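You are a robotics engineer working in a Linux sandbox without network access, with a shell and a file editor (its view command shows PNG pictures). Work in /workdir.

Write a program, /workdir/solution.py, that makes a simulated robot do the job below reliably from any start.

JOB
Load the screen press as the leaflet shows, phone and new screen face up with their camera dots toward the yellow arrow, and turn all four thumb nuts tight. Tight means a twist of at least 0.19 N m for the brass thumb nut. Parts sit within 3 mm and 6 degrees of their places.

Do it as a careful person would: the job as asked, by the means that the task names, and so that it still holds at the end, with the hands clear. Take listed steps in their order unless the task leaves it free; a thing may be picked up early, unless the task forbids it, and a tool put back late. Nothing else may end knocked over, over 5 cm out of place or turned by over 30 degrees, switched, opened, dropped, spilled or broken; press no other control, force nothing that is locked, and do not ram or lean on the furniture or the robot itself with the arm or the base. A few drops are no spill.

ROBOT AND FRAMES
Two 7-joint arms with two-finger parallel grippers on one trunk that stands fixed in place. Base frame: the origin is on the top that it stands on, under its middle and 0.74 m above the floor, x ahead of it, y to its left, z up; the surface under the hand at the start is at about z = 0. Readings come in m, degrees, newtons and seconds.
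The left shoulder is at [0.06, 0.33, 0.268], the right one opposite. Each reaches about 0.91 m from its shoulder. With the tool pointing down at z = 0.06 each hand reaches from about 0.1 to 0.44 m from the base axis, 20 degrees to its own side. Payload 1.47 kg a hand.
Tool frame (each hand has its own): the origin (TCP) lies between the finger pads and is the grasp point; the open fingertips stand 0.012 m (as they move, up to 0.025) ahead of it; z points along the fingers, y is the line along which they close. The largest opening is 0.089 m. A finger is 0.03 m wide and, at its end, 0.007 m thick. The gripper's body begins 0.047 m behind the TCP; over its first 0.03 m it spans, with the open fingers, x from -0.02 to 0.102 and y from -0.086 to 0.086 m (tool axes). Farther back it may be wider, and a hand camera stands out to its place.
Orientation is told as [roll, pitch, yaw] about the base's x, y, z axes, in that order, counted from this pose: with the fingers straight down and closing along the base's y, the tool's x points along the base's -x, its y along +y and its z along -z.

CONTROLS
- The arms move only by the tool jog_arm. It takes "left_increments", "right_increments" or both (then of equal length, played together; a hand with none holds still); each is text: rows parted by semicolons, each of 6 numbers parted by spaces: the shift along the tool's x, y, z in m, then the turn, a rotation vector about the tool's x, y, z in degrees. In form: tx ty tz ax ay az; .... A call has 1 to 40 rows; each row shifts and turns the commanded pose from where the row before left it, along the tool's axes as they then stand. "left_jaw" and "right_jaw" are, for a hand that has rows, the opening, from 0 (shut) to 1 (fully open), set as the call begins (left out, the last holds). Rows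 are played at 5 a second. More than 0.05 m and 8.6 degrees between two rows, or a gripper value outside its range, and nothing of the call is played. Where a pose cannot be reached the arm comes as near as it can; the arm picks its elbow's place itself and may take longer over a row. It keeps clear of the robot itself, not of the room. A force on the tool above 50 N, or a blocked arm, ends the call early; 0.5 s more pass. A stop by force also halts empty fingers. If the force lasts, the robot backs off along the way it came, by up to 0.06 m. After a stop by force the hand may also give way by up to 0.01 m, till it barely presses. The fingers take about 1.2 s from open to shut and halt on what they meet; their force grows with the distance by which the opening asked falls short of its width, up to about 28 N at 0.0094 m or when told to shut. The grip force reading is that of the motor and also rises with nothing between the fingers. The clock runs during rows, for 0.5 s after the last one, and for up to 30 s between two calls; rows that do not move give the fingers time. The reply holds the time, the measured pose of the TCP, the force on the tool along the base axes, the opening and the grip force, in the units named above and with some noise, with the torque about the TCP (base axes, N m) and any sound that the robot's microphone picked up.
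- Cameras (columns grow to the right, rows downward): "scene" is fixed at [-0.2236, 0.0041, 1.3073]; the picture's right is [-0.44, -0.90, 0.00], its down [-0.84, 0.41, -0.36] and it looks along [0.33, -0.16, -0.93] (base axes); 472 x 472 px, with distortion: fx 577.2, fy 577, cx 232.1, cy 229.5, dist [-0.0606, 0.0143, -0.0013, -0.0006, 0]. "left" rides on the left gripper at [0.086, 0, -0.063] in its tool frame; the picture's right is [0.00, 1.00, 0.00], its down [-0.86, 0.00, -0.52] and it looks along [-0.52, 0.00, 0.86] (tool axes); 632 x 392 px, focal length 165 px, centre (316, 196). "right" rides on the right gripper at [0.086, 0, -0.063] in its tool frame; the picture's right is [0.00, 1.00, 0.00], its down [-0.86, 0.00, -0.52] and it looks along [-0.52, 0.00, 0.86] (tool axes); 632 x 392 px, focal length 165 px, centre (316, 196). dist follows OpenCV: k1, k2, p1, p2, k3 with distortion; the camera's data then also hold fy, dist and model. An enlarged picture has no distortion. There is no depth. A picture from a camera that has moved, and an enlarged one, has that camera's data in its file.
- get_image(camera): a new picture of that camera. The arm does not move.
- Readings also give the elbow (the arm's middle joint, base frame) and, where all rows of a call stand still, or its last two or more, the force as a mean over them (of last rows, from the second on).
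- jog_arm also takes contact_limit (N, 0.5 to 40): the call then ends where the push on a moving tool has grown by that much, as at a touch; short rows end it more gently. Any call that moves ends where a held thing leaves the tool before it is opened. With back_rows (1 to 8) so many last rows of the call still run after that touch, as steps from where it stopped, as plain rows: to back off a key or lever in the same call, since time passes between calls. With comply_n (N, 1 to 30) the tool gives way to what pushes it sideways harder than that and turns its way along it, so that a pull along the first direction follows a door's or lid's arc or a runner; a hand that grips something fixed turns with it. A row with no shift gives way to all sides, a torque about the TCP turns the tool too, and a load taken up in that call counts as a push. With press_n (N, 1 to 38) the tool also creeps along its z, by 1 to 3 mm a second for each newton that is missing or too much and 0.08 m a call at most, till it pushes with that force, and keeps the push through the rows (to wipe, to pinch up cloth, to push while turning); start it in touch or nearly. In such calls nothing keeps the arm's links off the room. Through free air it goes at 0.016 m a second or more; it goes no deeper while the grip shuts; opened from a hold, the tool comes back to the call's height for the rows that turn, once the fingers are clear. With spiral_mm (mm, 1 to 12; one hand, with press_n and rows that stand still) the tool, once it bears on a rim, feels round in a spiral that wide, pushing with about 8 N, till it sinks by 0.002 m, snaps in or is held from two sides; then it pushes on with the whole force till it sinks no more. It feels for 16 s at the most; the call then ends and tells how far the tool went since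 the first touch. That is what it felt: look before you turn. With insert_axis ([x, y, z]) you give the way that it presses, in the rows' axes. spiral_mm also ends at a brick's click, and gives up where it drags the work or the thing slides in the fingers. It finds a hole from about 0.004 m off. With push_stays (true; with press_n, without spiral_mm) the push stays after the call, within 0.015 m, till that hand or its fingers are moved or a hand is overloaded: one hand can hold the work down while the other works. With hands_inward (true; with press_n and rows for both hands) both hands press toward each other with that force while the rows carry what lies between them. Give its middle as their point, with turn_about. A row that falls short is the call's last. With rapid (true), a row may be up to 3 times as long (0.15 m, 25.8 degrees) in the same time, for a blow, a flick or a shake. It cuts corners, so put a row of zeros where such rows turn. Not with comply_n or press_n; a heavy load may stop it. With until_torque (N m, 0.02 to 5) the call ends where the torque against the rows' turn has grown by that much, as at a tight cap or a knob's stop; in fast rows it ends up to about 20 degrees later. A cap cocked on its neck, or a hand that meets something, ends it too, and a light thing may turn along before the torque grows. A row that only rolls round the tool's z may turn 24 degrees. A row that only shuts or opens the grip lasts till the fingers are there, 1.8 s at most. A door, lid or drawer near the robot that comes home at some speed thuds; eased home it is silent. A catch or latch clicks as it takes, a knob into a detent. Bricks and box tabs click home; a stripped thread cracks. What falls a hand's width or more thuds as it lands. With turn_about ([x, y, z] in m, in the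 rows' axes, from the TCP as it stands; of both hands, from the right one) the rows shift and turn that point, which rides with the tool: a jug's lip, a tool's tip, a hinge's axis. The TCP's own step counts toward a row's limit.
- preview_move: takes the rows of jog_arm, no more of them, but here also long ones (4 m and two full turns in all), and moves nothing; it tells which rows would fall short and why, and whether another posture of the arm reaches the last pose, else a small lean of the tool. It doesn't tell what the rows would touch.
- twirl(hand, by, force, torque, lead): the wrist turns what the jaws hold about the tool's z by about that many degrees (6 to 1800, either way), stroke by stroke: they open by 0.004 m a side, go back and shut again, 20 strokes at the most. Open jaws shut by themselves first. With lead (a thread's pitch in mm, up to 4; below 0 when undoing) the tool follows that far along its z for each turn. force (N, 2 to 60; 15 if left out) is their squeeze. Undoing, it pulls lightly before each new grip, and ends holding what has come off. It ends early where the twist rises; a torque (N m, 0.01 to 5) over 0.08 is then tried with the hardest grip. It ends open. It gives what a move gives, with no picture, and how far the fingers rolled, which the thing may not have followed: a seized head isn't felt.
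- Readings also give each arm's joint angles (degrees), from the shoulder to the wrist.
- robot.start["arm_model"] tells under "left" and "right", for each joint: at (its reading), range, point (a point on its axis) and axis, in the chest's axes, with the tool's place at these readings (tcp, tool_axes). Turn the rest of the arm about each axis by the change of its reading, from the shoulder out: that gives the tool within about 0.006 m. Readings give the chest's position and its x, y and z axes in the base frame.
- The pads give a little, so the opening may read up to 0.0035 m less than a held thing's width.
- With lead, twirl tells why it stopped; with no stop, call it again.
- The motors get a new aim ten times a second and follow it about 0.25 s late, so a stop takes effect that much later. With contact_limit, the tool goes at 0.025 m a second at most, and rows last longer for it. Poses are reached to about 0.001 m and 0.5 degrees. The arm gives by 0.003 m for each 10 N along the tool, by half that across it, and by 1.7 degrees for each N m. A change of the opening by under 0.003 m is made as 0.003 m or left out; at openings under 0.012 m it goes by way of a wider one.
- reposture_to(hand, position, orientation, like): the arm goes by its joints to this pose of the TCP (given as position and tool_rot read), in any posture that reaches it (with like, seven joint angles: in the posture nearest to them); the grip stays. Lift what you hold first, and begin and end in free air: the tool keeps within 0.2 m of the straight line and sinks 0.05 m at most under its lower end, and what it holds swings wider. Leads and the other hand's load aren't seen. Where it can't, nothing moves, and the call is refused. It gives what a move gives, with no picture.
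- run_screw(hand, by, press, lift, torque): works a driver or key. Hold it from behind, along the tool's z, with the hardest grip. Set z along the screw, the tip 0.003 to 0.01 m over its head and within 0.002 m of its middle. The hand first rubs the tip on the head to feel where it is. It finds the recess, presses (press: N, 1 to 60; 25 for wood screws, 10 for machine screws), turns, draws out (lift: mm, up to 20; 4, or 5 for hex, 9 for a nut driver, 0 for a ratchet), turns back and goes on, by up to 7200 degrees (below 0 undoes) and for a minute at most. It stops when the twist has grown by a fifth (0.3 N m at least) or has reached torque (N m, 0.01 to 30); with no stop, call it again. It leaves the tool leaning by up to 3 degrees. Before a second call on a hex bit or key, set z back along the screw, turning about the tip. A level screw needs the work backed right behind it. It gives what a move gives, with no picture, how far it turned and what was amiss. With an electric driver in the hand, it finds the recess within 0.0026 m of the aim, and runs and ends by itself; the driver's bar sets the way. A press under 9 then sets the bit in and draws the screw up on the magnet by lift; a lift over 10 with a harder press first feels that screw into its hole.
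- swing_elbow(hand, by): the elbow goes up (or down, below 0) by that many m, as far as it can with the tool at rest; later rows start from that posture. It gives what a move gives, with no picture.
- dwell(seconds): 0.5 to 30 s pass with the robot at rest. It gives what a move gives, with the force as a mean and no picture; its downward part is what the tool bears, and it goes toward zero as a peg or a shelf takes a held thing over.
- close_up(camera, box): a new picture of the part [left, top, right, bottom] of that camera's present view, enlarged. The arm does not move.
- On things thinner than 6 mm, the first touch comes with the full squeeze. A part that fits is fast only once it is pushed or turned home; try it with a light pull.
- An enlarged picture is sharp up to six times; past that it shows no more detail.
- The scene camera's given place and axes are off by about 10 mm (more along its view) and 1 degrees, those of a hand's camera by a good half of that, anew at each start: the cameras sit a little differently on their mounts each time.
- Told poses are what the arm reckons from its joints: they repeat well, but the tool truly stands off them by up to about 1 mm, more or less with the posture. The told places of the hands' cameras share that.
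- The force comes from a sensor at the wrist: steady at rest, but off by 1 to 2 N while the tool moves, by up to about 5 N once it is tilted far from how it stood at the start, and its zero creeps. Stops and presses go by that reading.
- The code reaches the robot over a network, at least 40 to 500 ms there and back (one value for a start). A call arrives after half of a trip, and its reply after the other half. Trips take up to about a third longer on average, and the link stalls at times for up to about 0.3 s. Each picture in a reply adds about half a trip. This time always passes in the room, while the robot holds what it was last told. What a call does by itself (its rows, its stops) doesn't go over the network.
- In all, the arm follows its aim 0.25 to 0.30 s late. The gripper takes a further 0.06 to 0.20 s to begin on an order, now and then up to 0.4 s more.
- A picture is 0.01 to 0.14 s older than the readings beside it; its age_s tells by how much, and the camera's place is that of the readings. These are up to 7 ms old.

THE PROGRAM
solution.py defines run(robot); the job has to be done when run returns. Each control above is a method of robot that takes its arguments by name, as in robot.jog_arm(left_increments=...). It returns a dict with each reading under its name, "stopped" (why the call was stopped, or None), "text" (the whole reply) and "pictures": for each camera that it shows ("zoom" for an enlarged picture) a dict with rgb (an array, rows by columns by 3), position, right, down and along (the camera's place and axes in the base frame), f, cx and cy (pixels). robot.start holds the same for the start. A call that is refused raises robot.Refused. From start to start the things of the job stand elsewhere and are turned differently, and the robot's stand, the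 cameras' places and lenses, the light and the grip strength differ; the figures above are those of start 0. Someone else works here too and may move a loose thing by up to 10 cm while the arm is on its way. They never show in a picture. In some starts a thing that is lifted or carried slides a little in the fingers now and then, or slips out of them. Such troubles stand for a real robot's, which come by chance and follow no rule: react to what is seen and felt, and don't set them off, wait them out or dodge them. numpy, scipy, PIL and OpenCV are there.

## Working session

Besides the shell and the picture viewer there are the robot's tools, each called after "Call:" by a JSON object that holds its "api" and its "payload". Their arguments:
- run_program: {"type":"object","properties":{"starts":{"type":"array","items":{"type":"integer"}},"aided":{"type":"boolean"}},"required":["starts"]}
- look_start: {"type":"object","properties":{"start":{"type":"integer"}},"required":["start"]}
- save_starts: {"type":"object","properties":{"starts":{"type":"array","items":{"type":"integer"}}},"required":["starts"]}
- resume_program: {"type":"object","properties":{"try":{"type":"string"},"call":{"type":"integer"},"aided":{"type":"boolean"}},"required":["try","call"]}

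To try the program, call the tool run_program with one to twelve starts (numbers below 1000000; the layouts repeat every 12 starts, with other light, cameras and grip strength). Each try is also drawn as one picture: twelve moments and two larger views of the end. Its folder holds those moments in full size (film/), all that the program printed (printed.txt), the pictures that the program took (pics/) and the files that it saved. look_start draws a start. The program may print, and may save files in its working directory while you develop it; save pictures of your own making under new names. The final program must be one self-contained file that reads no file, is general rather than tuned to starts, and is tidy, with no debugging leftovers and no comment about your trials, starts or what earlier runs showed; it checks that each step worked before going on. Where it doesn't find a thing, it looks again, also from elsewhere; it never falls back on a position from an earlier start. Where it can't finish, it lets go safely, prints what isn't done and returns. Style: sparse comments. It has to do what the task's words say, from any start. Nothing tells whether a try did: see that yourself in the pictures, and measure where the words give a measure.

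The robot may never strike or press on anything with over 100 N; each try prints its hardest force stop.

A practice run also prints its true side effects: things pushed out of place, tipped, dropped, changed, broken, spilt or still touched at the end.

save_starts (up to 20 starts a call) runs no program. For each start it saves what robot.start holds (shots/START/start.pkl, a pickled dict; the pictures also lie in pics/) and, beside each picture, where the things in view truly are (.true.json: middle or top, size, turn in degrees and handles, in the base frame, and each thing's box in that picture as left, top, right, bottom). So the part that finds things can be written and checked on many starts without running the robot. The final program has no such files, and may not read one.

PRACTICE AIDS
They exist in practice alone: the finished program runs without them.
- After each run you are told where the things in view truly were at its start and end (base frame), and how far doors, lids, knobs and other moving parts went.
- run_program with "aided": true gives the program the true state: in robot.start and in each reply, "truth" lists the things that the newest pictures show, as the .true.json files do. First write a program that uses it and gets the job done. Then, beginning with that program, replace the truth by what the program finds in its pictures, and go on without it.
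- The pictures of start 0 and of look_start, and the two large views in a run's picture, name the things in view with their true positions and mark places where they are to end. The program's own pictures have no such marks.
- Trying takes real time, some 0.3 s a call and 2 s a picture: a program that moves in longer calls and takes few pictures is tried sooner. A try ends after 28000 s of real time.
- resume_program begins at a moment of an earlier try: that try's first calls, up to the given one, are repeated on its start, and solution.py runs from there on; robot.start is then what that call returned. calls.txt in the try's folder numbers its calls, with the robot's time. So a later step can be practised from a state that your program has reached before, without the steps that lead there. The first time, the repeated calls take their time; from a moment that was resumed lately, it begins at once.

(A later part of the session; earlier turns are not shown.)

```bash
cd /workdir && sed -n 1,470p src/e_job.py
```

```text
# ---------------------------------------------------------------- grips

Approach = collections.namedtuple('Approach', 'arm p R opening q')
GRIP_HEIGHTS = {PEG: .015, SLEEVE: .014, NUT: .005}
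SHIFTS = 0, .012, -.012, .024, -.024, .036, -.036
SMALL_LEANS, LARGE_LEANS = (5, -5, 9, -9), (0, 9, -9, 20, -20, 28, -30, -42, -55, -62)
FINGER, PAD_LENGTH = .03, .036
HAND_BOXES = np.array([[[0, 0, -.06], [.022, .052, .018]], [[0, 0, -.15], [.034, .052, .06]],
                       [[.085, 0, -.088], [.02, .018, .038]], [[-.03, 0, -.1], [.025, .015, .02]]])


def lowest_point(pose, opening):
    return (pose.p + finger_points(opening) @ pose.R.T)[:, 2].min()


def span(held):
    """The width of a part between the fingers."""
    return np.ptp(held.at(held.kind.hull)[:, 1])


def bites(held, least=.0022):
    """Whether the pads reach far enough over the flanks of a part between them, or over its faces."""
    kind, P = held.kind, held.at(held.kind.flanks)
    depths = np.minimum(tip_depth(span(held)) - P[..., 2], FINGER / 2 - np.abs(P[..., 0])).max(1)
    if abs(held.R[1, 2]) > .8:
        return depths.max() + kind.round * kind.width / 4 > least
    return depths.min() > min(least, kind.height / 4) and tip_depth(span(held)) - P[..., 2].max(1).min() < PAD_LENGTH


def squared(held):
    """A part as the closing fingers line it up."""
    x, y, z = held.R.T
    if not held.kind.round:
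        return Part(held.kind, held.p * [1, 0, 1], Rotation.align_vectors(x * [1, 0, 1], x)[0].as_matrix() @ held.R)
    if abs(z[1]) > .7:
        y, z = np.array([1, 0, 0]), np.array([0, np.sign(z[1]), 0])
    else:
        y, z = np.array([0, 1, 0]), unit(z * [1, 0, 1])
    return Part(held.kind, held.p * [1, 0, 1], np.array([np.cross(y, z), y, z], float).T)


def grip_pose(part, R, aim, corner, floor):
    """The pose that brings the closed fingertips, `corner` off their middle, to a point, or as near as the floor allows."""
    width = span(part.seen_from(Pose(aim, R)))
    p = aim - R @ [corner, 0, tip_depth(width)]
    return Pose(p + max(0, floor + .0007 - lowest_point(Pose(p, R), width)) * UP, R)


def plain_grips(part, leans, floor):
    """Poses, each with a cost, for gripping a part that is more or less the right way up."""
    kind, axis = part.kind, heading(part.R[:, 0])
    height = GRIP_HEIGHTS.get(kind, min(.001, kind.height - .0037)) - kind.height / 2
    sides = range(0, 360, 15) if kind.round else (axis, axis + 180)
    shifts = SHIFTS if part.astray and not kind.round else (0,)
    roll = 0 if kind.round else math.degrees(math.asin(part.R[2, 1]))
    shares = (0,) if abs(roll) < 3 else (0, .5, 1) if abs(roll) < 55 else ()
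    for side, lean, shift, share in itertools.product(sides, leans, shifts, shares):
        slope = Rotation.align_vectors(turn(part.R[:, 0], -share * roll) @ part.R[:, 2], UP)[0].as_matrix()
        R = tool_axes(side, lean) if kind.round else slope @ tool_axes(side, lean)
        corner = .012 * np.clip(lean / 35, -1, 1) if abs(lean) > 10 else .007 * (kind is SLEEVE)
        aim = part.at([shift, 0, height]) + R[:, 2] * kind.width / 2 * abs(level(share * roll)[1])
        yield abs(lean) / 10 + abs(shift) * 80 + abs(share * roll) / 8, grip_pose(part, R, aim, corner, floor)


def pinches(part):
    """Grips from its upper edge across the thickness of a flat part that leans steeply."""
    kind, down = part.kind, -part.R[:, 1] * np.sign(part.R[2, 1])
    for shift, x in itertools.product(SHIFTS, (part.R[:, 0], -part.R[:, 0])) if down[2] < -.47 and not kind.round else ():
        p = part.at([shift, 0, 0]) + (.012 - kind.width / 2 - tip_depth(kind.height)) * down
        yield abs(shift) * 80 + 10 * (1.3 + down[2]), Pose(p, np.array([x, np.cross(down, x), down]).T)


def low_grip(part, side, lean, ahead, depth):
    """A pose with the lowest point of the fingertips `ahead` of a part's middle and up to `depth` under it."""
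    aim = part.p + ahead * level(side) - depth * UP
    return grip_pose(part, tool_axes(side, lean), aim, FINGER / 2 * np.sign(lean), part.foot)


def righting_grips(part):
    """Slanting grips by which a toppled part can be given a quarter turn toward standing, and be set down so."""
    turns = range(0, 360, 15) if part.R[2, 2] < -.7 else (0,) if part.kind in (PEG, NUT) else (0, 180)
    for rising, lean in itertools.product(heading(part.R[:, 2]) + np.array(turns), (35, -55)):
        end = ((part.at(part.kind.hull) - part.p) @ level(rising)).min()
        aheads = end + FINGER * math.cos(math.radians(lean)) + np.arange(.001, -.009, -.001)
        poses = (low_grip(part, rising + 180 * (lean < 0), lean, ahead * np.sign(lean), .02) for ahead in aheads)
        yield from ((0, pose) for pose in itertools.islice((pose for pose in poses if bites(part.seen_from(pose))), 1))


def lifting_grips(part):
    """Grips, across it or from end to end, by which a toppled part can be taken out of a tight spot."""
    turns = range(0, 360, 30 if part.R[2, 2] < -.7 else 90)
    for angle, lean, ahead in itertools.product(turns, (0, 15, -15, 30, -30, -45, -58), (0, .006, -.006, .012, -.012, .019, -.019)):
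        yield abs(lean) / 15 + abs(ahead) * 100 + (angle % 180 > 0), low_grip(part, heading(part.R[:, 2]) + angle, lean, ahead, .006)


def edge_first(target, held):
    """The pose of a flat part, rolled onto one edge as far as that keeps the tool upright which holds it aslant."""
    roll = min(range(-32, 33, 4), key=lambda roll: (turn([1, 0, 0], roll) @ held.R.T)[2, 2])
    return Part(held.kind, target.p + abs(level(roll)[1]) * held.kind.width / 2 * UP, target.R @ turn([1, 0, 0], roll))


def way_up(p, R):
    """The direction from which open fingers slide past a part: the steepest one, unless the robot's base is in the way."""
    return -R[:, 2] if trunk_distance(p + .025 * UP) < .02 else unit(UP - R[:, 1] * R[2, 1])


def above(p, R, by=.025):
    return p + by * way_up(p, R)


def hover_over(p, R):
    """Where the tool waits for a pose: a little above it, and from there back along the fingers."""
    near = above(p, R)
    return near + R[:, 2] * (max(HOVER, p[2] + .055) - near[2]) / R[2, 2]


def finger_room(pose, opening, parts):
    """The least distance between a hand and some parts."""
    parts = [part for part in parts if np.linalg.norm(part.p - pose.p) < .25]
    P = pose.p + np.r_[finger_points(opening), body_points(opening)] @ pose.R.T
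    gaps = [part.distance(P).min() for part in parts]
    for part in parts:
        if part.kind.round and part.top > .02:
            gaps.append(box_distance((part.at(part.kind.hull[::4]) - pose.p)[:, None] @ pose.R, *HAND_BOXES.swapaxes(0, 1)).min())
    return min(gaps, default=1.)


def zoom_for(kind, near):
    return (3.6 if near else 2.4) if kind.round else (1.2 if near else 1.7)


class Hand(Arm):
    """An arm with its camera, its own measure of the press, and the part that it holds, in the tool's frame."""

    def __init__(self, robot, name, room):
        super().__init__(robot, name, room)
        self.eye = Eye(self)
        self.usual, self.unusual = (PLAIN, FOLDED) if name == 'left' else (FOLDED, PLAIN)
        self.press = self.marks = self.held = self.first_sight = None

    def hold(self, part):
        self.held = part
        self.load = np.empty((0, 3)) if part is None else part.at(part.kind.hull[::3])

    def approach(self, pose, opening, wrists):
        """The way down to a pose; or None."""
        p, R = pose
        q = self.posture([Pose(at, R) for at in (hover_over(p, R), above(p, R), p)], wrists, opening)
        return None if q is None else Approach(self, p, R, opening, q)

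    def effort(self, pose):
        """A cost for rolling far, and for coming near the end of the last joint."""
        joint = wrap(self.last_joint(self.polar(pose)))
        return abs(joint - self.q[6]) / 200 + max(0, abs(joint) - 90) / 50

    def second_sight(self, at, zoom):
        """A view with the hand rolled aside, if there is room for that."""
        start, toward = self.polar(self.pose), np.copysign(1, self.q[6]) * SENSE[self.name]
        for roll in toward * np.array([80, -80, 50, -50]):
            stops = [start, start + [0, 0, 0, roll, 0, 0]]
            gaps = self.gaps(stops)
            if gaps.min() > min(.006, gaps[0] - .001) and self.can_follow(*self.path(stops, 3)):
                self.roll(-roll)
                return [self.eye.look(at, zoom)]
        return []

    def sight_held(self):
        """The held part as the camera shows it now, in the tool's frame."""
        kind = self.held.kind
        view = self.eye.look(self.held.within(self).p, zoom_for(kind, True))
        guess = self.held.within(view.tool)
        seen = max((fit(Part(kind, guess.p - sag * UP, guess.R), [view], reach, (.004, .0008, .004, 0, .04, .01), self.R)
                    for reach, sag in ((.003, 0), (.003, .003), (.003, .006), (.009, 0))), key=lambda part: part.match)
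        held = seen.seen_from(view.tool)
        held.match = seen.match
        log('   held', ((held.p - self.held.p) * 1e3).round(1), Rotation.from_matrix(held.R @ self.held.R.T).as_rotvec(degrees=True).round(1), round(held.match, 2), self.opening)  #DEV
        KEPT[-1]['held'] = (self.held.kind.name, self.held.p, self.held.R)  #DEV
        return held

    def grips_still(self):
        self.rest()
        return self.opening > self.jaw + .0022

    def allow_for(self, before, now, least):
        """Shift the held part along its length by the difference of two sights, if that is large and clear."""
        shift = (now.p - before.p) @ self.held.R[:, 0]
        if now.match < .58 or abs(shift) < least:
            return False
        log('SLID', (shift * 1e3).round(1), least)  #DEV
        self.hold(Part(now.kind, self.held.at([shift, 0, 0]), self.held.R))
        self.first_sight = now
        return True

    def has_slid(self):
        if self.held.kind.round:
            return False
        clear = self.first_sight.match > .55
        return self.allow_for(self.first_sight if clear else self.held, self.sight_held(), .002 if clear else .004)

    def feel_down(self, p, R, force=3, step=.03):
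        """Go toward a pose; tells whether something was met on the way."""
        return bool(self.move(p, R, step, contact_limit=force, rest=0))

    def rise(self):
        """Leave the parts below by the way of the approach, first drawing a load away from what overhangs it."""
        if self.p[2] > HOVER - .005:
            return
        p, R = above(*self.pose, .007), self.R
        if self.held and not self.held.kind.round:
            def room(shift):
                path = np.linspace(p + shift, hover_over(p + shift, R), 12)
                return min(self.distance(path[:, None] + self.load @ R.T).min(), .008)

            shift = max((d * level(heading(R[:, 0])) for d in (0, .01, -.01, .02, -.02, .03, -.03)), key=room)
            if shift.any():
                self.move(p, R)
                self.move(p + shift, R, contact_limit=5)
        near, top = above(self.p, R), hover_over(self.p, R)
        places = [above(self.p, R, .008), *np.linspace(near, top, int(np.linalg.norm(top - near) / .03) + 2)]
        if self.follow(places, [R] * len(places))['stopped']:
            raise Trouble(self.reply['stopped'])

    def release(self, opening):
        self.grip(opening)
        self.hold(None)
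        self.rise()


# ---------------------------------------------------------------- the job

def places():
    """Where the parts belong, in the frame of the press and in the order of the leaflet."""
    yield from (Part(PEG, hole + (PEG.height / 2 - .01) * UP) for hole in HOLES)
    top = 0
    for kind in SHEETS:
        yield Part(kind, (top + kind.height / 2) * UP)
        top += kind.height
    yield from (Part(SLEEVE, stud + SLEEVE.height / 2 * UP) for stud in STUDS)
    yield from (Part(BAR, [x, 0, top + BAR.height / 2], turn(UP, 90)) for x in STUDS[:2, 0])
    yield from (Part(NUT, stud + (top + BAR.height + NUT.height / 2) * UP) for stud in STUDS)
    yield Part(TOKEN, PIN + TOKEN.height / 2 * UP)


def supports(rest):
    """The two ribs that a flat part is laid out on, and the piece of tray under them."""
    apart, x = .03 if rest.kind is BAR else .042, rest.R[:, 0]
    middle = rest.p * [1, 1, 0]
    ribs = [Part(RIB, middle + s * apart * x + RISER * UP, rest.R @ turn(UP, 90)) for s in (-1, 1)]
    return ribs + [Part(BOARD, middle + TRAY * UP, rest.R)] * (rest.kind is not BAR)


Clue = collections.namedtuple('Clue', 'kind p reach tries')
CLOSE, WIDE = .07, .16
OUTLOOKS = {'left': [(.28, -.08), (.35, .14), (.15, .12)],
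            'right': [(.36, -.54), (.19, -.52), (.28, -.27), (.13, -.16)]}
GUIDE_TOPS = {PEG: BED, TOKEN: BED + .012, SLEEVE: STUD_TOP, BAR: STUD_TOP, NUT: STUD_TOP}
TWIST, THREAD, SLIDE = .27, .006, .007
MEETING, MEETING_HEADING = np.array([.29, -.15, .2]), 105


class Job:
    def __init__(self, robot):
        self.robot, self.room, self.random = robot, Room(), np.random.default_rng()
        self.left, self.right = self.arms = [Hand(robot, name, self.room) for name in SHOULDER]
        self.left.other, self.right.other = self.right, self.left
        self.places, self.fitted = list(places()), []
        self.overview, self.rests = [], []
        self.loose, self.clues, self.dismissed = [], [], []
        self.blocked, self.missed = [], []
        self.last_seen, self.searches, self.in_doubt = {}, collections.Counter(), False

    @property
    def todo(self):
        return [place for place in self.places if place not in self.fitted]

    def lacks(self, kind):
        """How many parts of a kind are still to be found."""
        return sum(place.kind is kind for place in self.todo) - sum(part.kind is kind for part in self.loose)

    def hands_for(self, p):
        return sorted(self.arms, key=lambda arm: np.linalg.norm(p - SHOULDER[arm.name]) + .05 * (arm is self.right))

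    def fixtures(self, arm):
        return [arm.press] + [part.within(arm.press) for part in [Part(STUD, stud) for stud in STUDS] + self.fitted]

    def obstacles(self, arm):
        return self.loose + self.fixtures(arm) + [part for rest in self.rests for part in supports(rest)]

    def landing(self, arm, place):
        """Where a part comes to rest when it is put in its place; a nut stops on the end of its thread."""
        target = place.within(arm.press)
        target.p[2] += THREAD * (place.kind is NUT)
        return target

    # -------- looking round

    def survey(self):
        first = [View(self.robot.start['pictures'][arm.name], arm.eye) for arm in self.arms]
        self.room.leaflet = find_leaflet(first)
        for arm in self.arms:
            TAG[0] = 'survey'  #DEV
            views = [view for x, y in OUTLOOKS[arm.name] for view in self.look_from(arm, [x, y, .2], 0)]
            balance(arm.eye, views)
            self.overview += views
            self.measure_press(arm)
        for view in first + self.overview:
            view.correct()
        self.room.leaflet = find_leaflet(first)
        self.loose = recognise(self.overview, self.room, KINDS, self.fixtures(self.left))
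        self.rests = [standing(part.kind, part.p, heading(part.R[:, 0])) for part in self.loose if not part.kind.round]
        log('survey', {kind.name: self.lacks(kind) for kind in KINDS if self.lacks(kind)})  #DEV

    def look_from(self, arm, p, side, at=None, zoom=1.6):
        pose = Pose(np.array(p, float), tool_axes(side))
        q = arm.posture([pose], arm.usual)
        if q is not None:
            arm.other.park()
            with contextlib.suppress(Unreachable):
                arm.travel(pose, q)
                return [arm.eye.look(at, zoom)]
        return []

    def measure_press(self, arm):
        found = [pair[0] for pair in map(find_press, self.overview) if pair]
        press = arm.other.press or max(found, key=lambda part: part.match, default=None)
        if press is None:
            raise Trouble('the press is not to be seen')
        views, first = [], round((heading(arm.R[:, 0]) + SENSE[arm.name] * arm.q[6]) / 45)
        TAG[0] = 'press'  #DEV
        for count, k in enumerate(range(first - 4, first + 4)):
            aside = .04 * level(135 * k + 45)
            for shift in aside, -aside, .05 * level(-60 * SENSE[arm.name]):
                if len(views) <= count:
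                    views += self.look_from(arm, press.p + shift + (.105 + .04 * (k % 2)) * UP, 45 * k, press.p, 1.8)
        arm.press = calibrate(arm.eye, views)
        arm.marks = Marks(arm.press, views)

    def press_stands(self, arm):
        """Whether one of the marks on the press is seen where it should be."""
        camera = arm.p + arm.R @ arm.eye.place
        TAG[0] = 'mark'  #DEV
        for mark in sorted((0, 1), key=lambda mark: np.linalg.norm(arm.marks.middle(arm.press, mark) - camera)):
            if arm.marks.confirm(arm.eye.look(arm.marks.middle(arm.press, mark), 2.8), arm.press, mark):
                return True
        return False

    def find_press_again(self, arm):
        """Look at the press from several sides, and follow it if it has moved."""
        old = guess = arm.press
        TAG[0] = 'again'  #DEV
        for sides in (0, 180), (30, 150, 210, -30), (0, 180, 90, -90):
            views = [view for side in heading(guess.R[:, 0]) + np.array(sides)
                     for view in self.look_from(arm, guess.p + .15 * UP, side, guess.p + .06 * level(side), 1.7)]
            new = arm.marks.locate(views, guess) if views else Part(PRESS, guess.p, guess.R)
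            log('PRESS', new.p, round(heading(new.R[:, 0]), 1), round(new.match, 2), len(views))  #DEV
            unmoved = np.abs(new.at(STUDS) - old.at(STUDS)).max() < .0012
            if new.match > (.3 if unmoved else .7):
                for hand in [] if unmoved else self.arms:
                    hand.press = hand.press.seen_from(old).within(new)
                return
            guess = new if new.match > .4 else guess
        raise Trouble('the press cannot be made out')

    def look_round(self, arm, p, side, height, offsets, zoom=1.6):
        """A view of a point from about one side, with the hand at the first of some offsets that it can take."""
        for angle, offset in itertools.product(side + np.array([0, 35, -35]), offsets):
            view = self.look_from(arm, np.r_[p[:2], height] + offset * level(angle), angle, p, zoom)
            if view:
                return view
        return []

    def look_about(self, p, *stance):
        """Views of a point from three sides, by the nearer hand and, if that gets too few, by the other."""
        views = []
        for arm in self.hands_for(p):
            if len(views) < 2:
                sides = heading(p - SHOULDER[arm.name]) + self.random.uniform(-15, 15) + np.array([60, 180, 300])
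                views += [view for side in sides for view in self.look_round(arm, p, side, *stance)]
        return views

    def is_new(self, part):
        """Whether a find is none of the known parts, and lies where a part can lie."""
        known = self.loose + self.dismissed + self.fixtures(self.left)
        return (min(self.room.distance(part.p), trunk_distance(part.p * [1, 1, 0])) > -.003
                and all(old.distance(part.p) > (.002 if old.kind is part.kind else -.001)
                        for old in known if old.kind is not STUD))

    def follow_up(self, clue):
        """Look where a part may be: a wide look gives closer clues, a close one gives the part."""
        kind, wide = clue.kind, clue.reach > CLOSE
        TAG[0] = ('search ' if wide else 'over ') + kind.name  #DEV
        if wide:
            views = self.look_about(clue.p * [1, 1, 0], .18, (-.06, -.01, -.11, .04))
        else:
            views = self.look_about(clue.p, max(.13, clue.p[2] + .09), (0, -.04, .03, -.08), zoom_for(kind, False))
        found = find_fallen(views, kind, clue.p, clue.reach) if views else []
        log(TAG[0], clue.p.round(3), len(views), 'call', CALLS[0], [(part.p.round(4), part.R[:, 2].round(2), round(part.match, 2), self.is_new(part), 'DOWN' * part.face_down) for part in found if part.match > .35])  #DEV
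        self.clues = [other for other in self.clues if other is not clue]
        closer = []
        for part in found:
            if part.match < (.4 if wide else .5 if kind.round else .45) or not self.is_new(part):
                continue
            if wide and all(np.linalg.norm((part.p - other.p)[:2]) > .04 for other in closer):
                closer.append(Clue(kind, part.p, CLOSE, clue.tries))
            elif not wide and self.lacks(kind) > 0:
                part.tries = clue.tries
                self.loose.append(part)
        self.clues[:0] = closer

    def expect(self, kind, p, tries=0):
        """Note that a part should lie at a point, or else somewhere round it."""
        self.last_seen[kind] = p
        self.clues[:0] = [Clue(kind, p, reach, tries) for reach in (CLOSE, WIDE)]

    def mislay(self, part, reason):
        """Stop trusting the pose of a part; returns the trouble to be raised."""
        self.loose.remove(part)
        self.expect(part.kind, part.p, part.tries)
        return Trouble(reason % part.kind.name)

    def search(self, kind):
        """Look for a missing part in the press, then all over the bench, beginning where one was last seen."""
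        self.searches[kind] += 1
        if self.searches[kind] == 1:
            return self.audit()
        if self.searches[kind] == 3:
            self.dismissed = []
        if self.searches[kind] > 3:
            raise Hopeless('no %s is to be found where it can be gripped' % kind.name)
        start = self.last_seen.get(kind, HOME['right'])
        spots = [np.array([x, y, 0]) for x in (0, .19, .38) for y in np.arange(-.7, .5, .19)]
        spots.sort(key=lambda p: np.linalg.norm((p - start)[:2]))
        self.clues = [Clue(kind, p, WIDE, 0) for p in [start] + spots]

    # -------- planning

    def ranked(self, arm, options, wrists):
        """The ways to those of some (cost, pose, opening) that an arm can take, the cheaper ones first."""
        for _, (p, R), opening in sorted(options, key=lambda option: option[0] + arm.effort(option[1])):
            if not any(way.arm is arm and np.linalg.norm(way.p - p) < .012 and angle_of(way.R.T @ R) < 6 for way in self.blocked):
                yield from filter(None, [arm.approach(Pose(p, R), opening, wrists)])

    def placings(self, arm, held, target, others, wrists):
        """The ways to bring a held part to a pose, those with most room for the fingers first."""
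        kind, width, options = held.kind, span(held), []
        flips = (0, 180) if kind in (SLEEVE, TOKEN) or target.toppled else (0,)
        safe_fall = {PEG: .002, SLEEVE: .003}.get(target.upright and kind, .012)
        for angle, flip in itertools.product(range(0, 360, 10 if kind.round else 360 if kind.label else 180), flips):
            R = turn(UP, angle) @ target.R @ turn([0, 1, 0], flip) @ held.R.T
            fall = max(0, -lowest_point(Pose(target.p - R @ held.p, R), width))
            if R[2, 2] < -.4 and fall < safe_fall:
                pose = Pose(target.p - R @ held.p + fall * UP, R)
                gap = min(finger_room(pose, width + slack, others) for slack in (0, .005))
                if gap > .0008:
                    options.append((-min(gap, .007) * 1000, pose, width + .005))
        return self.ranked(arm, options, wrists)

    def seatings(self, arm, held, place):
        """The ways to bring a held part to its place."""
        others = [part for part in self.fixtures(arm)[1:] if place.kind.round or part.kind.round]
        if abs(held.R[2, 2]) > .97 and abs(held.R[1, 2]) < .09:
            yield from self.placings(arm, held, self.landing(arm, place), others, arm.usual)

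    def grips(self, arm, part, poses, wrists, least_gap):
        """The ways to grip a part by some (cost, pose). Poses like one that has missed come last."""
        others = [other for other in self.obstacles(arm) if other is not part and other.top > part.foot + .0015
                  and (part.astray or other.kind is not BOARD)]
        options = []
```

```bash
cd /workdir && sed -n 471,940p src/e_job.py
```

```text
        for cost, pose in poses:
            held = part.seen_from(pose)
            if bites(held):
                gap, slack = max((min(finger_room(pose, span(held) + slack, others), slack / 2), slack)
                                 for slack in (.013, .008, .005)[:2 + part.astray])
                misses = sum((way.R[:, 1] @ pose.R[:, 1]) ** 4 * max(0, 1 - np.linalg.norm(way.p - pose.p) / .03) for way in self.missed)
                if gap > least_gap:
                    options.append((cost - gap * 1000 + 7 * misses, pose, span(held) + slack))
        return self.ranked(arm, options, wrists)

    def floor_under(self, part):
        """How low the fingertips may go beside a part."""
        layers = [other.top for other in self.loose + self.fixtures(self.left)
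                  if other.kind in (PRESS, *SHEETS) and other.top < part.foot + .0015 and other.covers(part)]
        return max([TRAY * (part.foot > TRAY / 2)] + layers)

    def grip_plans(self, part, place):
        """The ways to grip a part: first those by which it can go straight to its place, or can be stood up."""
        arms, floor = self.hands_for(part.p), self.floor_under(part)
        choices = [(arm, arm.usual) for arm in arms] + [(arm, arm.unusual) for arm in arms]
        if not part.toppled:
            for leans, (arm, wrists) in itertools.product([(0,), SMALL_LEANS], choices[:3]):
                for way in itertools.islice(self.grips(arm, part, plain_grips(part, leans, floor), wrists, .002), 8):
                    if not place or any(self.seatings(arm, squared(part.seen_from(way)), place)):
                        yield way
        elif not any(np.linalg.norm((way.p - part.p)[:2]) < .05 for way in self.missed):
            for arm, wrists in choices:
                yield from self.grips(arm, part, righting_grips(part), wrists, .002)
        poses = [*(lifting_grips(part) if part.toppled else plain_grips(part, LARGE_LEANS, floor)), *pinches(part)]
        for arm, wrists in choices:
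            yield from self.grips(arm, part, poses, wrists, -.002 if part.astray or part.tries > 2 else .002)

    def reach(self, ways, what):
        """Go above the first of some ways that the robot can take."""
        for way in itertools.islice(ways, 40):
            arm = way.arm
            arm.other.park()
            if arm.held is None and abs(arm.jaw - way.opening) > .002:
                arm.grip(way.opening)
            try:
                arm.travel(Pose(hover_over(way.p, way.R), way.R), way.q, [above(way.p, way.R), way.p])
                return way
            except Unreachable:
                self.blocked.append(way)
        raise Unreachable('there is no way to ' + what)

    # -------- picking up

    def examine(self, arm, part):
        """Bring the pose of a part up to date by a look from two sides; returns the views."""
        kind = part.kind
        TAG[0] = 'hover ' + kind.name  #DEV
        views = [arm.eye.look(part.p, zoom_for(kind, False))] + arm.second_sight(part.p, zoom_for(kind, False))
        found = [new for new in recognise(views, self.room, [kind], self.fixtures(arm)) if new.covers(part)]
        seen = best_of(found) if found else refine(part, views, .005)
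        log('  seen', arm.name, seen.p.round(4), ((seen.p - part.p) * 1e3).round(1), round(seen.match, 2), len(views), len(found))  #DEV
        if seen.match < .55 or not looks_right(views[0], seen) and not found:
            raise self.mislay(part, 'the %s is not where it was')
        part.p, part.R, part.match = seen.p, seen.R, seen.match
        return views

    def aim_closely(self, way, part, views):
        """Take a last look at a part from just above; returns the way to grip it, corrected by that."""
        arm, kind = way.arm, part.kind
        arm.go(np.r_[way.p[:2], part.top + .035], way.R)
        TAG[0] = 'near ' + kind.name  #DEV
        view = arm.eye.look(part.p, zoom_for(kind, True))
        check = fit(part, [view], .004, (.01, .01, .0005, 0, 0, .2))
        seen = fit(part, views + [view], .002, (.003, .003, .0005, 0, 0, .1))
        log('  near', arm.polar(arm.pose)[3:].round(), ((check.p - part.p) * 1e3).round(1), round(check.match, 2), ((seen.p - part.p) * 1e3).round(1), round(seen.match, 2), arm.q.round())  #DEV
        if check.match < .45 or np.linalg.norm((check.p - part.p)[:2]) > .003:
            raise self.mislay(part, 'the %s has moved')
        spin = np.eye(3) if kind.round else seen.R @ part.R.T
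        way = way._replace(p=seen.p + spin @ (way.p - part.p), R=spin @ way.R)
        part.p, part.R = seen.p, seen.R
        return way

    def pick(self, part, place):
        """Take a part up; returns the hand that holds it. One that lies astray has just been looked at from all sides."""
        kind, views = part.kind, []
        part.tries += 1
        log(kind.name, part.p.round(3), part.R[:, 2].round(2), round(part.match, 2), 'try', part.tries, 'call', CALLS[0])  #DEV
        for _ in range(4):
            way = self.reach(self.grip_plans(part, place), 'grip the ' + kind.name)
            arm = way.arm
            if part.astray or part.tries > 2:
                arm.go(above(way.p, way.R), way.R)
                break
            if views and views[0].eye is arm.eye:
                way = self.aim_closely(way, part, views)
                break
            views = self.examine(arm, part)
        else:
            raise Trouble('neither hand gets at the %s' % kind.name)
        self.take(way, part)
        self.loose.remove(part)
        TAG[0] = 'gripped ' + kind.name  #DEV
        if not kind.round:
            arm.first_sight = arm.sight_held()
            arm.allow_for(arm.held, arm.first_sight, .004)
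            self.in_doubt |= arm.press.covers(part) and bool(self.fitted)
        arm.rise()
        return arm

    def take(self, way, part):
        """Go down round a part, feeling for the ground where the fingertips come near it, and close the fingers."""
        arm, p, R = way[:3]
        held = part.seen_from(way)
        width, thin = span(held), part.kind.height < .005
        arm.settle(above(p, R, (arm.p - p) @ way_up(p, R)), R, .0004)
        growth = max(0, lowest_point(way, arm.opening) - lowest_point(way, width))
        probing = part.astray and lowest_point(way, width) < part.foot + .002
        if part.astray: log('  take', arm.name, arm.polar(arm.pose)[3:].round(), (held.p * 1e3).round(1), round(width, 4), round(arm.opening, 4), probing, arm.q.round())  #DEV
        if arm.feel_down(above(p, R, -(growth + .004) * probing), R, 4, .002 if part.astray else .03):
            rise = (arm.p - p) @ way_up(p, R) + growth + (-.0007 if thin else .0004)
            log('   touched', round(rise * 1e3, 1), ((arm.p - p) * 1e3).round(1), arm.force.round(1))  #DEV
            p = above(p, R, rise)
            held = part.seen_from(Pose(p, R)) if rise > .0015 else held
            if not bites(held, .0008):
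                self.missed.append(way)
                raise self.mislay(part, 'the fingers meet something beside the %s')
        elif probing:
            p = p + (.0008, 0, -.0012)[part.tries % 3] * UP
        arm.settle(p, R)
        arm.grip(width - (.0065 if thin else .0095))
        if not -.004 < arm.opening - width < .0018 + .002 * part.tilted:
            log('   opening', arm.opening)  #DEV
            arm.grip(way.opening)
            self.missed.append(way)
            raise self.mislay(part, 'the fingers do not close on the %s')
        arm.hold(squared(held))

    # -------- setting down

    def is_bare(self, patch):
        """Whether some points lie on open bench, away from the robot's columns and off the trays."""
        gaps = [part.distance(patch) for part in self.loose + [self.left.press]] + [self.room.leaflet_distance(patch) - .01]
        gaps += [rest.distance(patch + RISER * UP) - .004 for rest in self.rests]
        gaps += [post_distance(patch, base, .15, 1) for base in SHOULDER.values()]
        tones = (view.sample(view.pixel(patch)) for view in self.overview if view.sees(patch).all())
        return np.min(gaps) > .008 and any((np.linalg.norm(some[:, 1:], axis=1) > .18).mean() < .03 for some in tones)

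    def free_spots(self, arm, kind):
        """Places and headings for a part on the bench some way apart, those on the arm's side of the press first."""
        grid = np.array([[x, y, 0] for x in np.linspace(-1, 1, 13) for y in np.linspace(-1, 1, 7)])
        grid *= np.maximum([kind.length / 2 + .005, kind.width / 2 + .018, 0], .028)
        spots = [np.array([x, y, 0]) for x in np.arange(.18, .44, .02) for y in np.arange(-.66, .26, .02)]
        middle, used = .7 * HOME[arm.name] + .3 * arm.press.p, [way.p * [1, 1, 0] for way in self.missed]
        spots.sort(key=lambda spot: np.linalg.norm(spot - middle))
        for spot, angle in itertools.product(spots, (0,) if kind.round else (0, 90)):
            if all(np.linalg.norm(spot - p) > .055 for p in used) and self.is_bare(spot + grid @ turn(UP, angle)):
                used.append(spot)
                yield spot, angle

    def set_downs(self, arm):
        """The ways to put the held part on a free rest of its size, to stand it on the bench, or else to lay it there."""
        held, kind, others = arm.held, arm.held.kind, self.obstacles(arm)
        rests = [standing(kind, rest.p, heading(rest.R[:, 0]) + angle) for rest in self.rests for angle in (0, 180)
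                 if abs(rest.kind.width - kind.width) < .001 and not any(rest.covers(part) for part in self.loose)]
        rests.sort(key=lambda rest: np.linalg.norm(rest.p - SHOULDER[arm.name]) + 2 * np.linalg.norm(rest.p - arm.press.p))
        spots = list(itertools.islice(self.free_spots(arm, kind), 12))
        present = arm.wrists_of(arm.q)
        for tilt, choosy in ((0, False), (90, True), (90, False), (180, False))[:4 if kind.round else 1]:
            height = (kind.width if tilt == 90 else kind.height) / 2
            targets = rests + [Part(kind, spot + height * UP, turn(UP, angle + back) @ turn([0, 1, 0], tilt))
                               for spot, angle in spots for back in (0, 180)[:1 if kind.round else 2]]
            for wrists, target in itertools.product((present, PLAIN if present is FOLDED else FOLDED), targets):
                ways = self.placings(arm, held, target if kind.round else edge_first(target, held), others, wrists)
                yield from itertools.islice((way for way in ways if not choosy or self.can_right(held.within(way))), 3)

    def can_right(self, part):
        return any(any(self.grips(arm, part, righting_grips(part), arm.usual, .005)) for arm in self.arms)

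    def set_aside(self, arm):
        """Put the held part down, to be gripped anew."""
        kind = arm.held.kind
        way = self.reach(self.set_downs(arm), 'set the %s down' % kind.name)
        arm.go(above(way.p, way.R), way.R)
        if not arm.feel_down(above(way.p, way.R, .005), way.R, 3, .004):
            arm.feel_down(above(way.p, way.R, -.004), way.R, 2, .001)
        log('  aside', arm.name, arm.held.within(way).p.round(3), arm.held.within(way).R[:, 2].round(2), arm.polar(arm.pose)[3:].round(), ((arm.p - way.p) * 1e3).round(1), arm.force.round(1), 'call', CALLS[0])  #DEV
        self.expect(kind, arm.held.within(way).p)
        arm.release(way.opening + .003)

    def turn_over(self, giver):
        """Pass the held sheet to the other hand, which takes it from its far side; returns that hand."""
        taker, held, kind = giver.other, giver.held, giver.held.kind
        wide, toward = kind.width + .02, MEETING_HEADING + 180 * (giver is self.left)
        fingers = -held.p @ held.R[:, 0]
        aim = [fingers - math.copysign(.038, fingers), 0, kind.height / 2 + .005]
        for R, side in itertools.product((tool_axes(toward, -70), tool_axes(toward + 180, 70)), (0, 180)):
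            shown = Part(kind, MEETING, R @ held.R)
            far = shown.R @ turn([1, 0, 0], 180) @ tool_axes(side, -40)
            poses = Pose(MEETING - R @ held.p, R), grip_pose(shown, far, shown.at(aim), -FINGER / 2, 0)
            waits = [Pose(p - .09 * axes[:, 2], axes) for p, axes in poses]
            postures = [arm.posture(pair, arm.usual, wide) for arm, *pair in zip((giver, taker), waits, poses)]
            if far[2, 2] < -.2 and all(q is not None for q in postures):
                break
        else:
            raise Unreachable('the hands cannot meet')
        taker.park()
        taker.grip(wide)
        for arm, wait, q in zip((giver, taker), waits, postures):
            arm.travel(wait, q)
        log('  meeting', [(a.polar(a.pose)[3:].round(), a.q.round()) for a in (giver, taker)], aim)  #DEV
        giver.go(*poses[0])
        if not taker.feel_down(*poses[1], 5):
            taker.settle(*poses[1], .0005)
            taker.grip(kind.width - .0095)
        log('  passing', ((taker.p - poses[1].p) * 1e3).round(1), taker.opening, taker.force, giver.force)  #DEV
        passed = abs(taker.opening - kind.width + .001) < .003
        (giver if passed else taker).grip(wide)
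        if passed:
            taker.hold(Part(kind, MEETING, shown.R @ turn([1, 0, 0], 180)).seen_from(poses[1]))
            giver.hold(None)
        for arm, wait in zip((giver, taker), waits):
            arm.go(*wait)
        if not passed:
            raise Trouble('the other hand does not get the %s' % kind.name)
        return taker

    def seat(self, arm, place):
        """Bring the held part home and let go of it."""
        kind = place.kind
        for attempt in range(3):
            way = self.reach(self.seatings(arm, arm.held, place), 'seat the ' + kind.name)
            TAG[0] = 'carried ' + kind.name  #DEV
            slid, moved = arm.has_slid(), not self.press_stands(arm)
            if moved:
                self.find_press_again(arm)
            if slid or moved:
                way = self.reach(self.seatings(arm, arm.held, place), 'seat the ' + kind.name)
            p, R = way.p + .0012 * bool(attempt) * level(180 * attempt + 45), way.R
            entry = max(GUIDE_TOPS.get(kind, BED + .021) - arm.held.within(way).foot, 0) + SLIDE + .002
            arm.go(p + (entry + .003) * UP, R)
            arm.settle(p + entry * UP, R, .0004)
            if self.lower(arm, p, R):
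                log('  seated', round(heading(R[:, 0])), arm.q.round())  #DEV
                return arm.release(way.opening)
            arm.rise()
        self.in_doubt = True
        raise Trouble('the %s does not go in' % kind.name)

    def lower(self, arm, p, R):
        """Lower a held part, feeling for its way in; tells whether it got home, given that it may have slid."""
        kind, aim = arm.held.kind, p - .004 * UP
        arm.rest()
        idle = arm.force
        for _ in range(4):
            met = arm.feel_down(aim, R)
            if not arm.grips_still():
                raise Trouble('the %s has slipped out' % kind.name)
            push = (arm.force - idle) * [1, 1, 0]
            log('   lower', met, ((arm.p - p) * 1e3).round(1), (arm.force - idle).round(1))  #DEV
            if met and kind not in SHEETS and arm.p[2] - p[2] > .0005:
                arm.jog([np.zeros(6)] * 2, press_n=8, spiral_mm=5, insert_axis=(-arm.R[2]).tolist())
                log('   spiral', ((arm.p - p) * 1e3).round(1), arm.force.round(1), str(arm.reply['stopped'])[30:60])  #DEV
                break
            if arm.p[2] - p[2] < .003 or np.linalg.norm(push) < .6:
                break
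            aim[:2] = arm.p[:2] + .0008 * unit(push)[:2]
            arm.move(np.r_[aim[:2], arm.p[2] + .001], R)
        return arm.p[2] - p[2] < SLIDE

    # -------- checking

    def sits(self, arm, target):
        """Whether the camera shows a part at a pose."""
        TAG[0] = 'check ' + target.kind.name  #DEV
        views = [arm.eye.look(target.p, zoom_for(target.kind, False))]
        return is_shown(target, views) or is_shown(target, views + arm.second_sight(target.p, zoom_for(target.kind, False)))

    def audit(self):
        """Look whether the pegs and the top layer are still in, and whether the next part has gone in by itself."""
        arm = min(self.arms, key=lambda arm: np.linalg.norm(arm.p - arm.press.p))
        self.find_press_again(arm)
        TAG[0] = 'audit'  #DEV
        views = [view for side in heading(arm.press.R[:, 0]) + np.array([180, 270, 0, 90])
                 for view in self.look_round(arm, arm.press.p, side, .13, (.05, .025, 0))]

        def shown(place):
            target = self.landing(arm, place)
            return peg_shows(target, views) if place.kind is PEG else any(is_shown(target, [view]) for view in views)

        free = not any(place.kind is BAR for place in self.fitted)
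        layers = [place for place in self.fitted if place.kind in SHEETS and free]
        out = [place for place in layers[-1:] if not shown(place)]
        pegs = [place for place in self.fitted if place.kind is PEG and not shown(place)]
        if pegs and free:
            self.loose += [place.within(arm.press) for place in layers if place not in out]
            out = layers
        out += pegs
        log('AUDIT', len(views), [(place.kind.name, place.p.round(3)) for place in out])  #DEV
        self.fitted, self.in_doubt = [place for place in self.fitted if place not in out], False
        self.clues += [Clue(place.kind, arm.press.p, WIDE, 0) for place in out]
        due = self.todo[0]
        if not out and self.lacks(due.kind) > 0 and shown(due):
            self.loose.append(self.landing(arm, due))

    # -------- tightening

    def turnings(self, nut):
        """The ways to put the fingers round a nut on its stud, those that leave room for long strokes first."""
        for arm in sorted(self.arms, key=lambda arm: np.linalg.norm(arm.p - arm.press.p)):
            p = nut.within(arm.press).p + (.0055 - NUT.height / 2 + tip_depth(NUT.width)) * UP
            ways = [arm.approach(Pose(p, tool_axes(-side)), NUT.width + .011, arm.usual[:1]) for side in range(0, 360, 10)]
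            strokes = []
            for k, way in enumerate(ways):
                ahead = [ways[(k + n) % 36] for n in range(22)]
                room = len(list(itertools.takewhile(lambda pair: all(pair) and abs(pair[0].q[6] - pair[1].q[6]) < 30,
                                                    zip(ahead, ahead[1:]))))
                if room > 8:
                    strokes.append((arm.effort(Pose(p, way.R)) - room, k))
            yield from (ways[k] for _, k in sorted(strokes)[:4])

    def tighten(self, nut):
        """Turn a nut down till its twist is reached; returns how far it has turned."""
        way = self.reach(self.turnings(nut), 'turn a thumb nut')
        if not self.press_stands(way.arm):
            self.find_press_again(way.arm)
            way = self.reach(self.turnings(nut), 'turn a thumb nut')
        arm, turned = way.arm, 0
        arm.go(way.p + .018 * UP, way.R)
        if arm.feel_down(way.p, way.R, 4):
            raise Trouble('the fingers do not get round a thumb nut')
        for _ in range(8):
            arm.settle(way.p, way.R, .0004)
            reply = arm.read(self.robot.twirl(hand=arm.name, by=1080, force=15, torque=TWIST, lead=1.))
            log('   twirl', round(heading(way.R[:, 0])), ((arm.p - way.p) * 1e3).round(1), arm.q.round(), [line for line in reply['text'].split('\n') if line.startswith(('fingers', 'strokes', 'stopped'))], reply['t'], reply.get('fingers rolled'))  #DEV
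            turned += sum(map(float, re.findall(r'fingers rolled: (\S+)', reply['text'])))
            arm.grip(way.opening)
            if 'torque asked' in reply['text']:
                arm.rise()
                if not self.sits(arm, nut.within(arm.press)):
                    raise Trouble('a thumb nut stops short of its bar')
                return turned
            if 'on nothing' in reply['text']:
                break
            arm.roll(30 - (heading(way.R[:, 0]) - heading(arm.R[:, 0]) + 30) % 360)
        raise Trouble('a thumb nut does not get tight')

    def tighten_all(self):
        """Go round the nuts till none gives any more, since tightening one may ease another."""
        nuts, firm = [place for place in self.places if place.kind is NUT], 1
        for nut in nuts * 4:
            firm = firm + 1 if self.persist(self.tighten, nut) < 45 else 1
            if firm == len(nuts):
                return
        raise Hopeless('the thumb nuts do not stay tight')

    # -------- the course of the work

    def recover(self, trouble):
        """After a trouble, get both hands free and up, and note what has been dropped."""
        for arm in self.arms:
            if self.fitted and arm.p[2] < .1 and not isinstance(trouble, Unreachable):
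                self.in_doubt |= arm.press.distance(arm.p * [1, 1, 0]) < .02
            if arm.held and not arm.grips_still():
                log('LOST', arm.held.kind.name, arm.p)  #DEV
                self.last_seen[arm.held.kind] = arm.p
                self.clues.insert(0, Clue(arm.held.kind, arm.p, WIDE, 0))
                arm.hold(None)
            arm.rise()
            if arm.held:
                self.set_aside(arm)

    def persist(self, step, *arguments):
        """Try a step till it has worked; returns its result."""
        trouble = None
        for _ in range(10):
            try:
                if trouble:
                    self.recover(trouble)
                return step(*arguments)
            except (Trouble, self.robot.Refused) as error:
                log('TROUBLE', error)  #DEV
                trouble = error
        raise Hopeless(trouble)

    def fit_part(self, place):
        """Fetch a part and bring it to a place, or to where it can be gripped better."""
        parts = [part for part in self.loose if part.kind is place.kind]
        part = min(parts, key=lambda part: part.tries // 3 + (-.5 if part.astray else part.match < .62) + part.p[1] / 10)
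        arm = self.pick(part, None if part.face_down else place)
        if part.face_down:
            return self.set_aside(self.turn_over(arm) if abs(arm.held.R[1, 2]) < .2 else arm)
        if not any(self.seatings(arm, arm.held, place)):
            return self.set_aside(arm)
        self.seat(arm, place)
        target = self.landing(arm, place)
        if self.sits(arm, target):
            return self.enter(place)
        self.in_doubt = True
        self.expect(place.kind, target.p)

    def enter(self, place):
        """Count a place as filled, a nut once it is tight."""
        if place.kind is NUT:
            self.persist(self.tighten, place)
            if sum(other.kind is NUT for other in self.todo) == 1:
                self.tighten_all()
        self.fitted.append(place)
        self.blocked, self.missed, self.searches[place.kind] = [], [], 0

    def advance(self):
        """Do the one thing that is due next."""
        due, arm = self.todo[0], self.left
        self.dismissed += [part for part in self.loose if part.tries > 5]
        self.loose = [part for part in self.loose if part.tries <= 5]
        self.clues = [clue for clue in self.clues if self.lacks(clue.kind) > 0]
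        home = [(part, place) for part, place in itertools.product(self.loose, self.todo)
                if part.kind is place.kind is due.kind and not part.face_down and is_near(part, self.landing(arm, place))]
        on_press = [part for part in self.loose if arm.press.distance(part.p * [1, 1, 0]) < .001]
        strays = [part for part in on_press if part.kind is not due.kind]
        if self.clues:
            self.follow_up(self.clues[0])
        elif home:
            self.loose.remove(home[0][0])
            self.enter(home[0][1])
        elif strays:
            self.set_aside(self.pick(max(strays, key=lambda part: part.p[2]), None))
        elif self.in_doubt and not on_press:
            self.audit()
        elif not any(part.kind is due.kind for part in self.loose):
            self.search(due.kind)
        else:
            self.fit_part(due)

    def work(self):
        if not restore(self):  #DEV
            self.persist(self.survey)  #DEDENT
        for _ in range(12 * len(self.places)):
            snapshot(self)  #DEV
            self.persist(self.advance)
            if not self.todo:
                return
        raise Hopeless('the work makes no headway')

    def stand_clear(self):
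        """Put down what is still held, and take the hands away."""
        for arm in self.arms:
            with contextlib.suppress(Trouble, self.robot.Refused):
                if arm.held:
                    arm.rise()
                    self.set_aside(arm)
            with contextlib.suppress(Trouble, self.robot.Refused):
                if arm.held:
                    arm.feel_down(arm.p * [1, 1, 0], arm.R)
                    arm.release(arm.opening + .01)
                arm.rise()
                arm.park()


def run(robot):
    robot = Counted(robot)  #DEV
    job = Job(robot)
    try:
        job.work()
    except Hopeless as reason:
        left = collections.Counter(place.kind.name for place in job.todo)
        print('Stopped: %s. Not done: %s.' % (reason, ', '.join('%d x %s' % (n, name) for name, n in left.items())))
    finally:  #DEV
        dump()  #DEV
    job.stand_clear()
```

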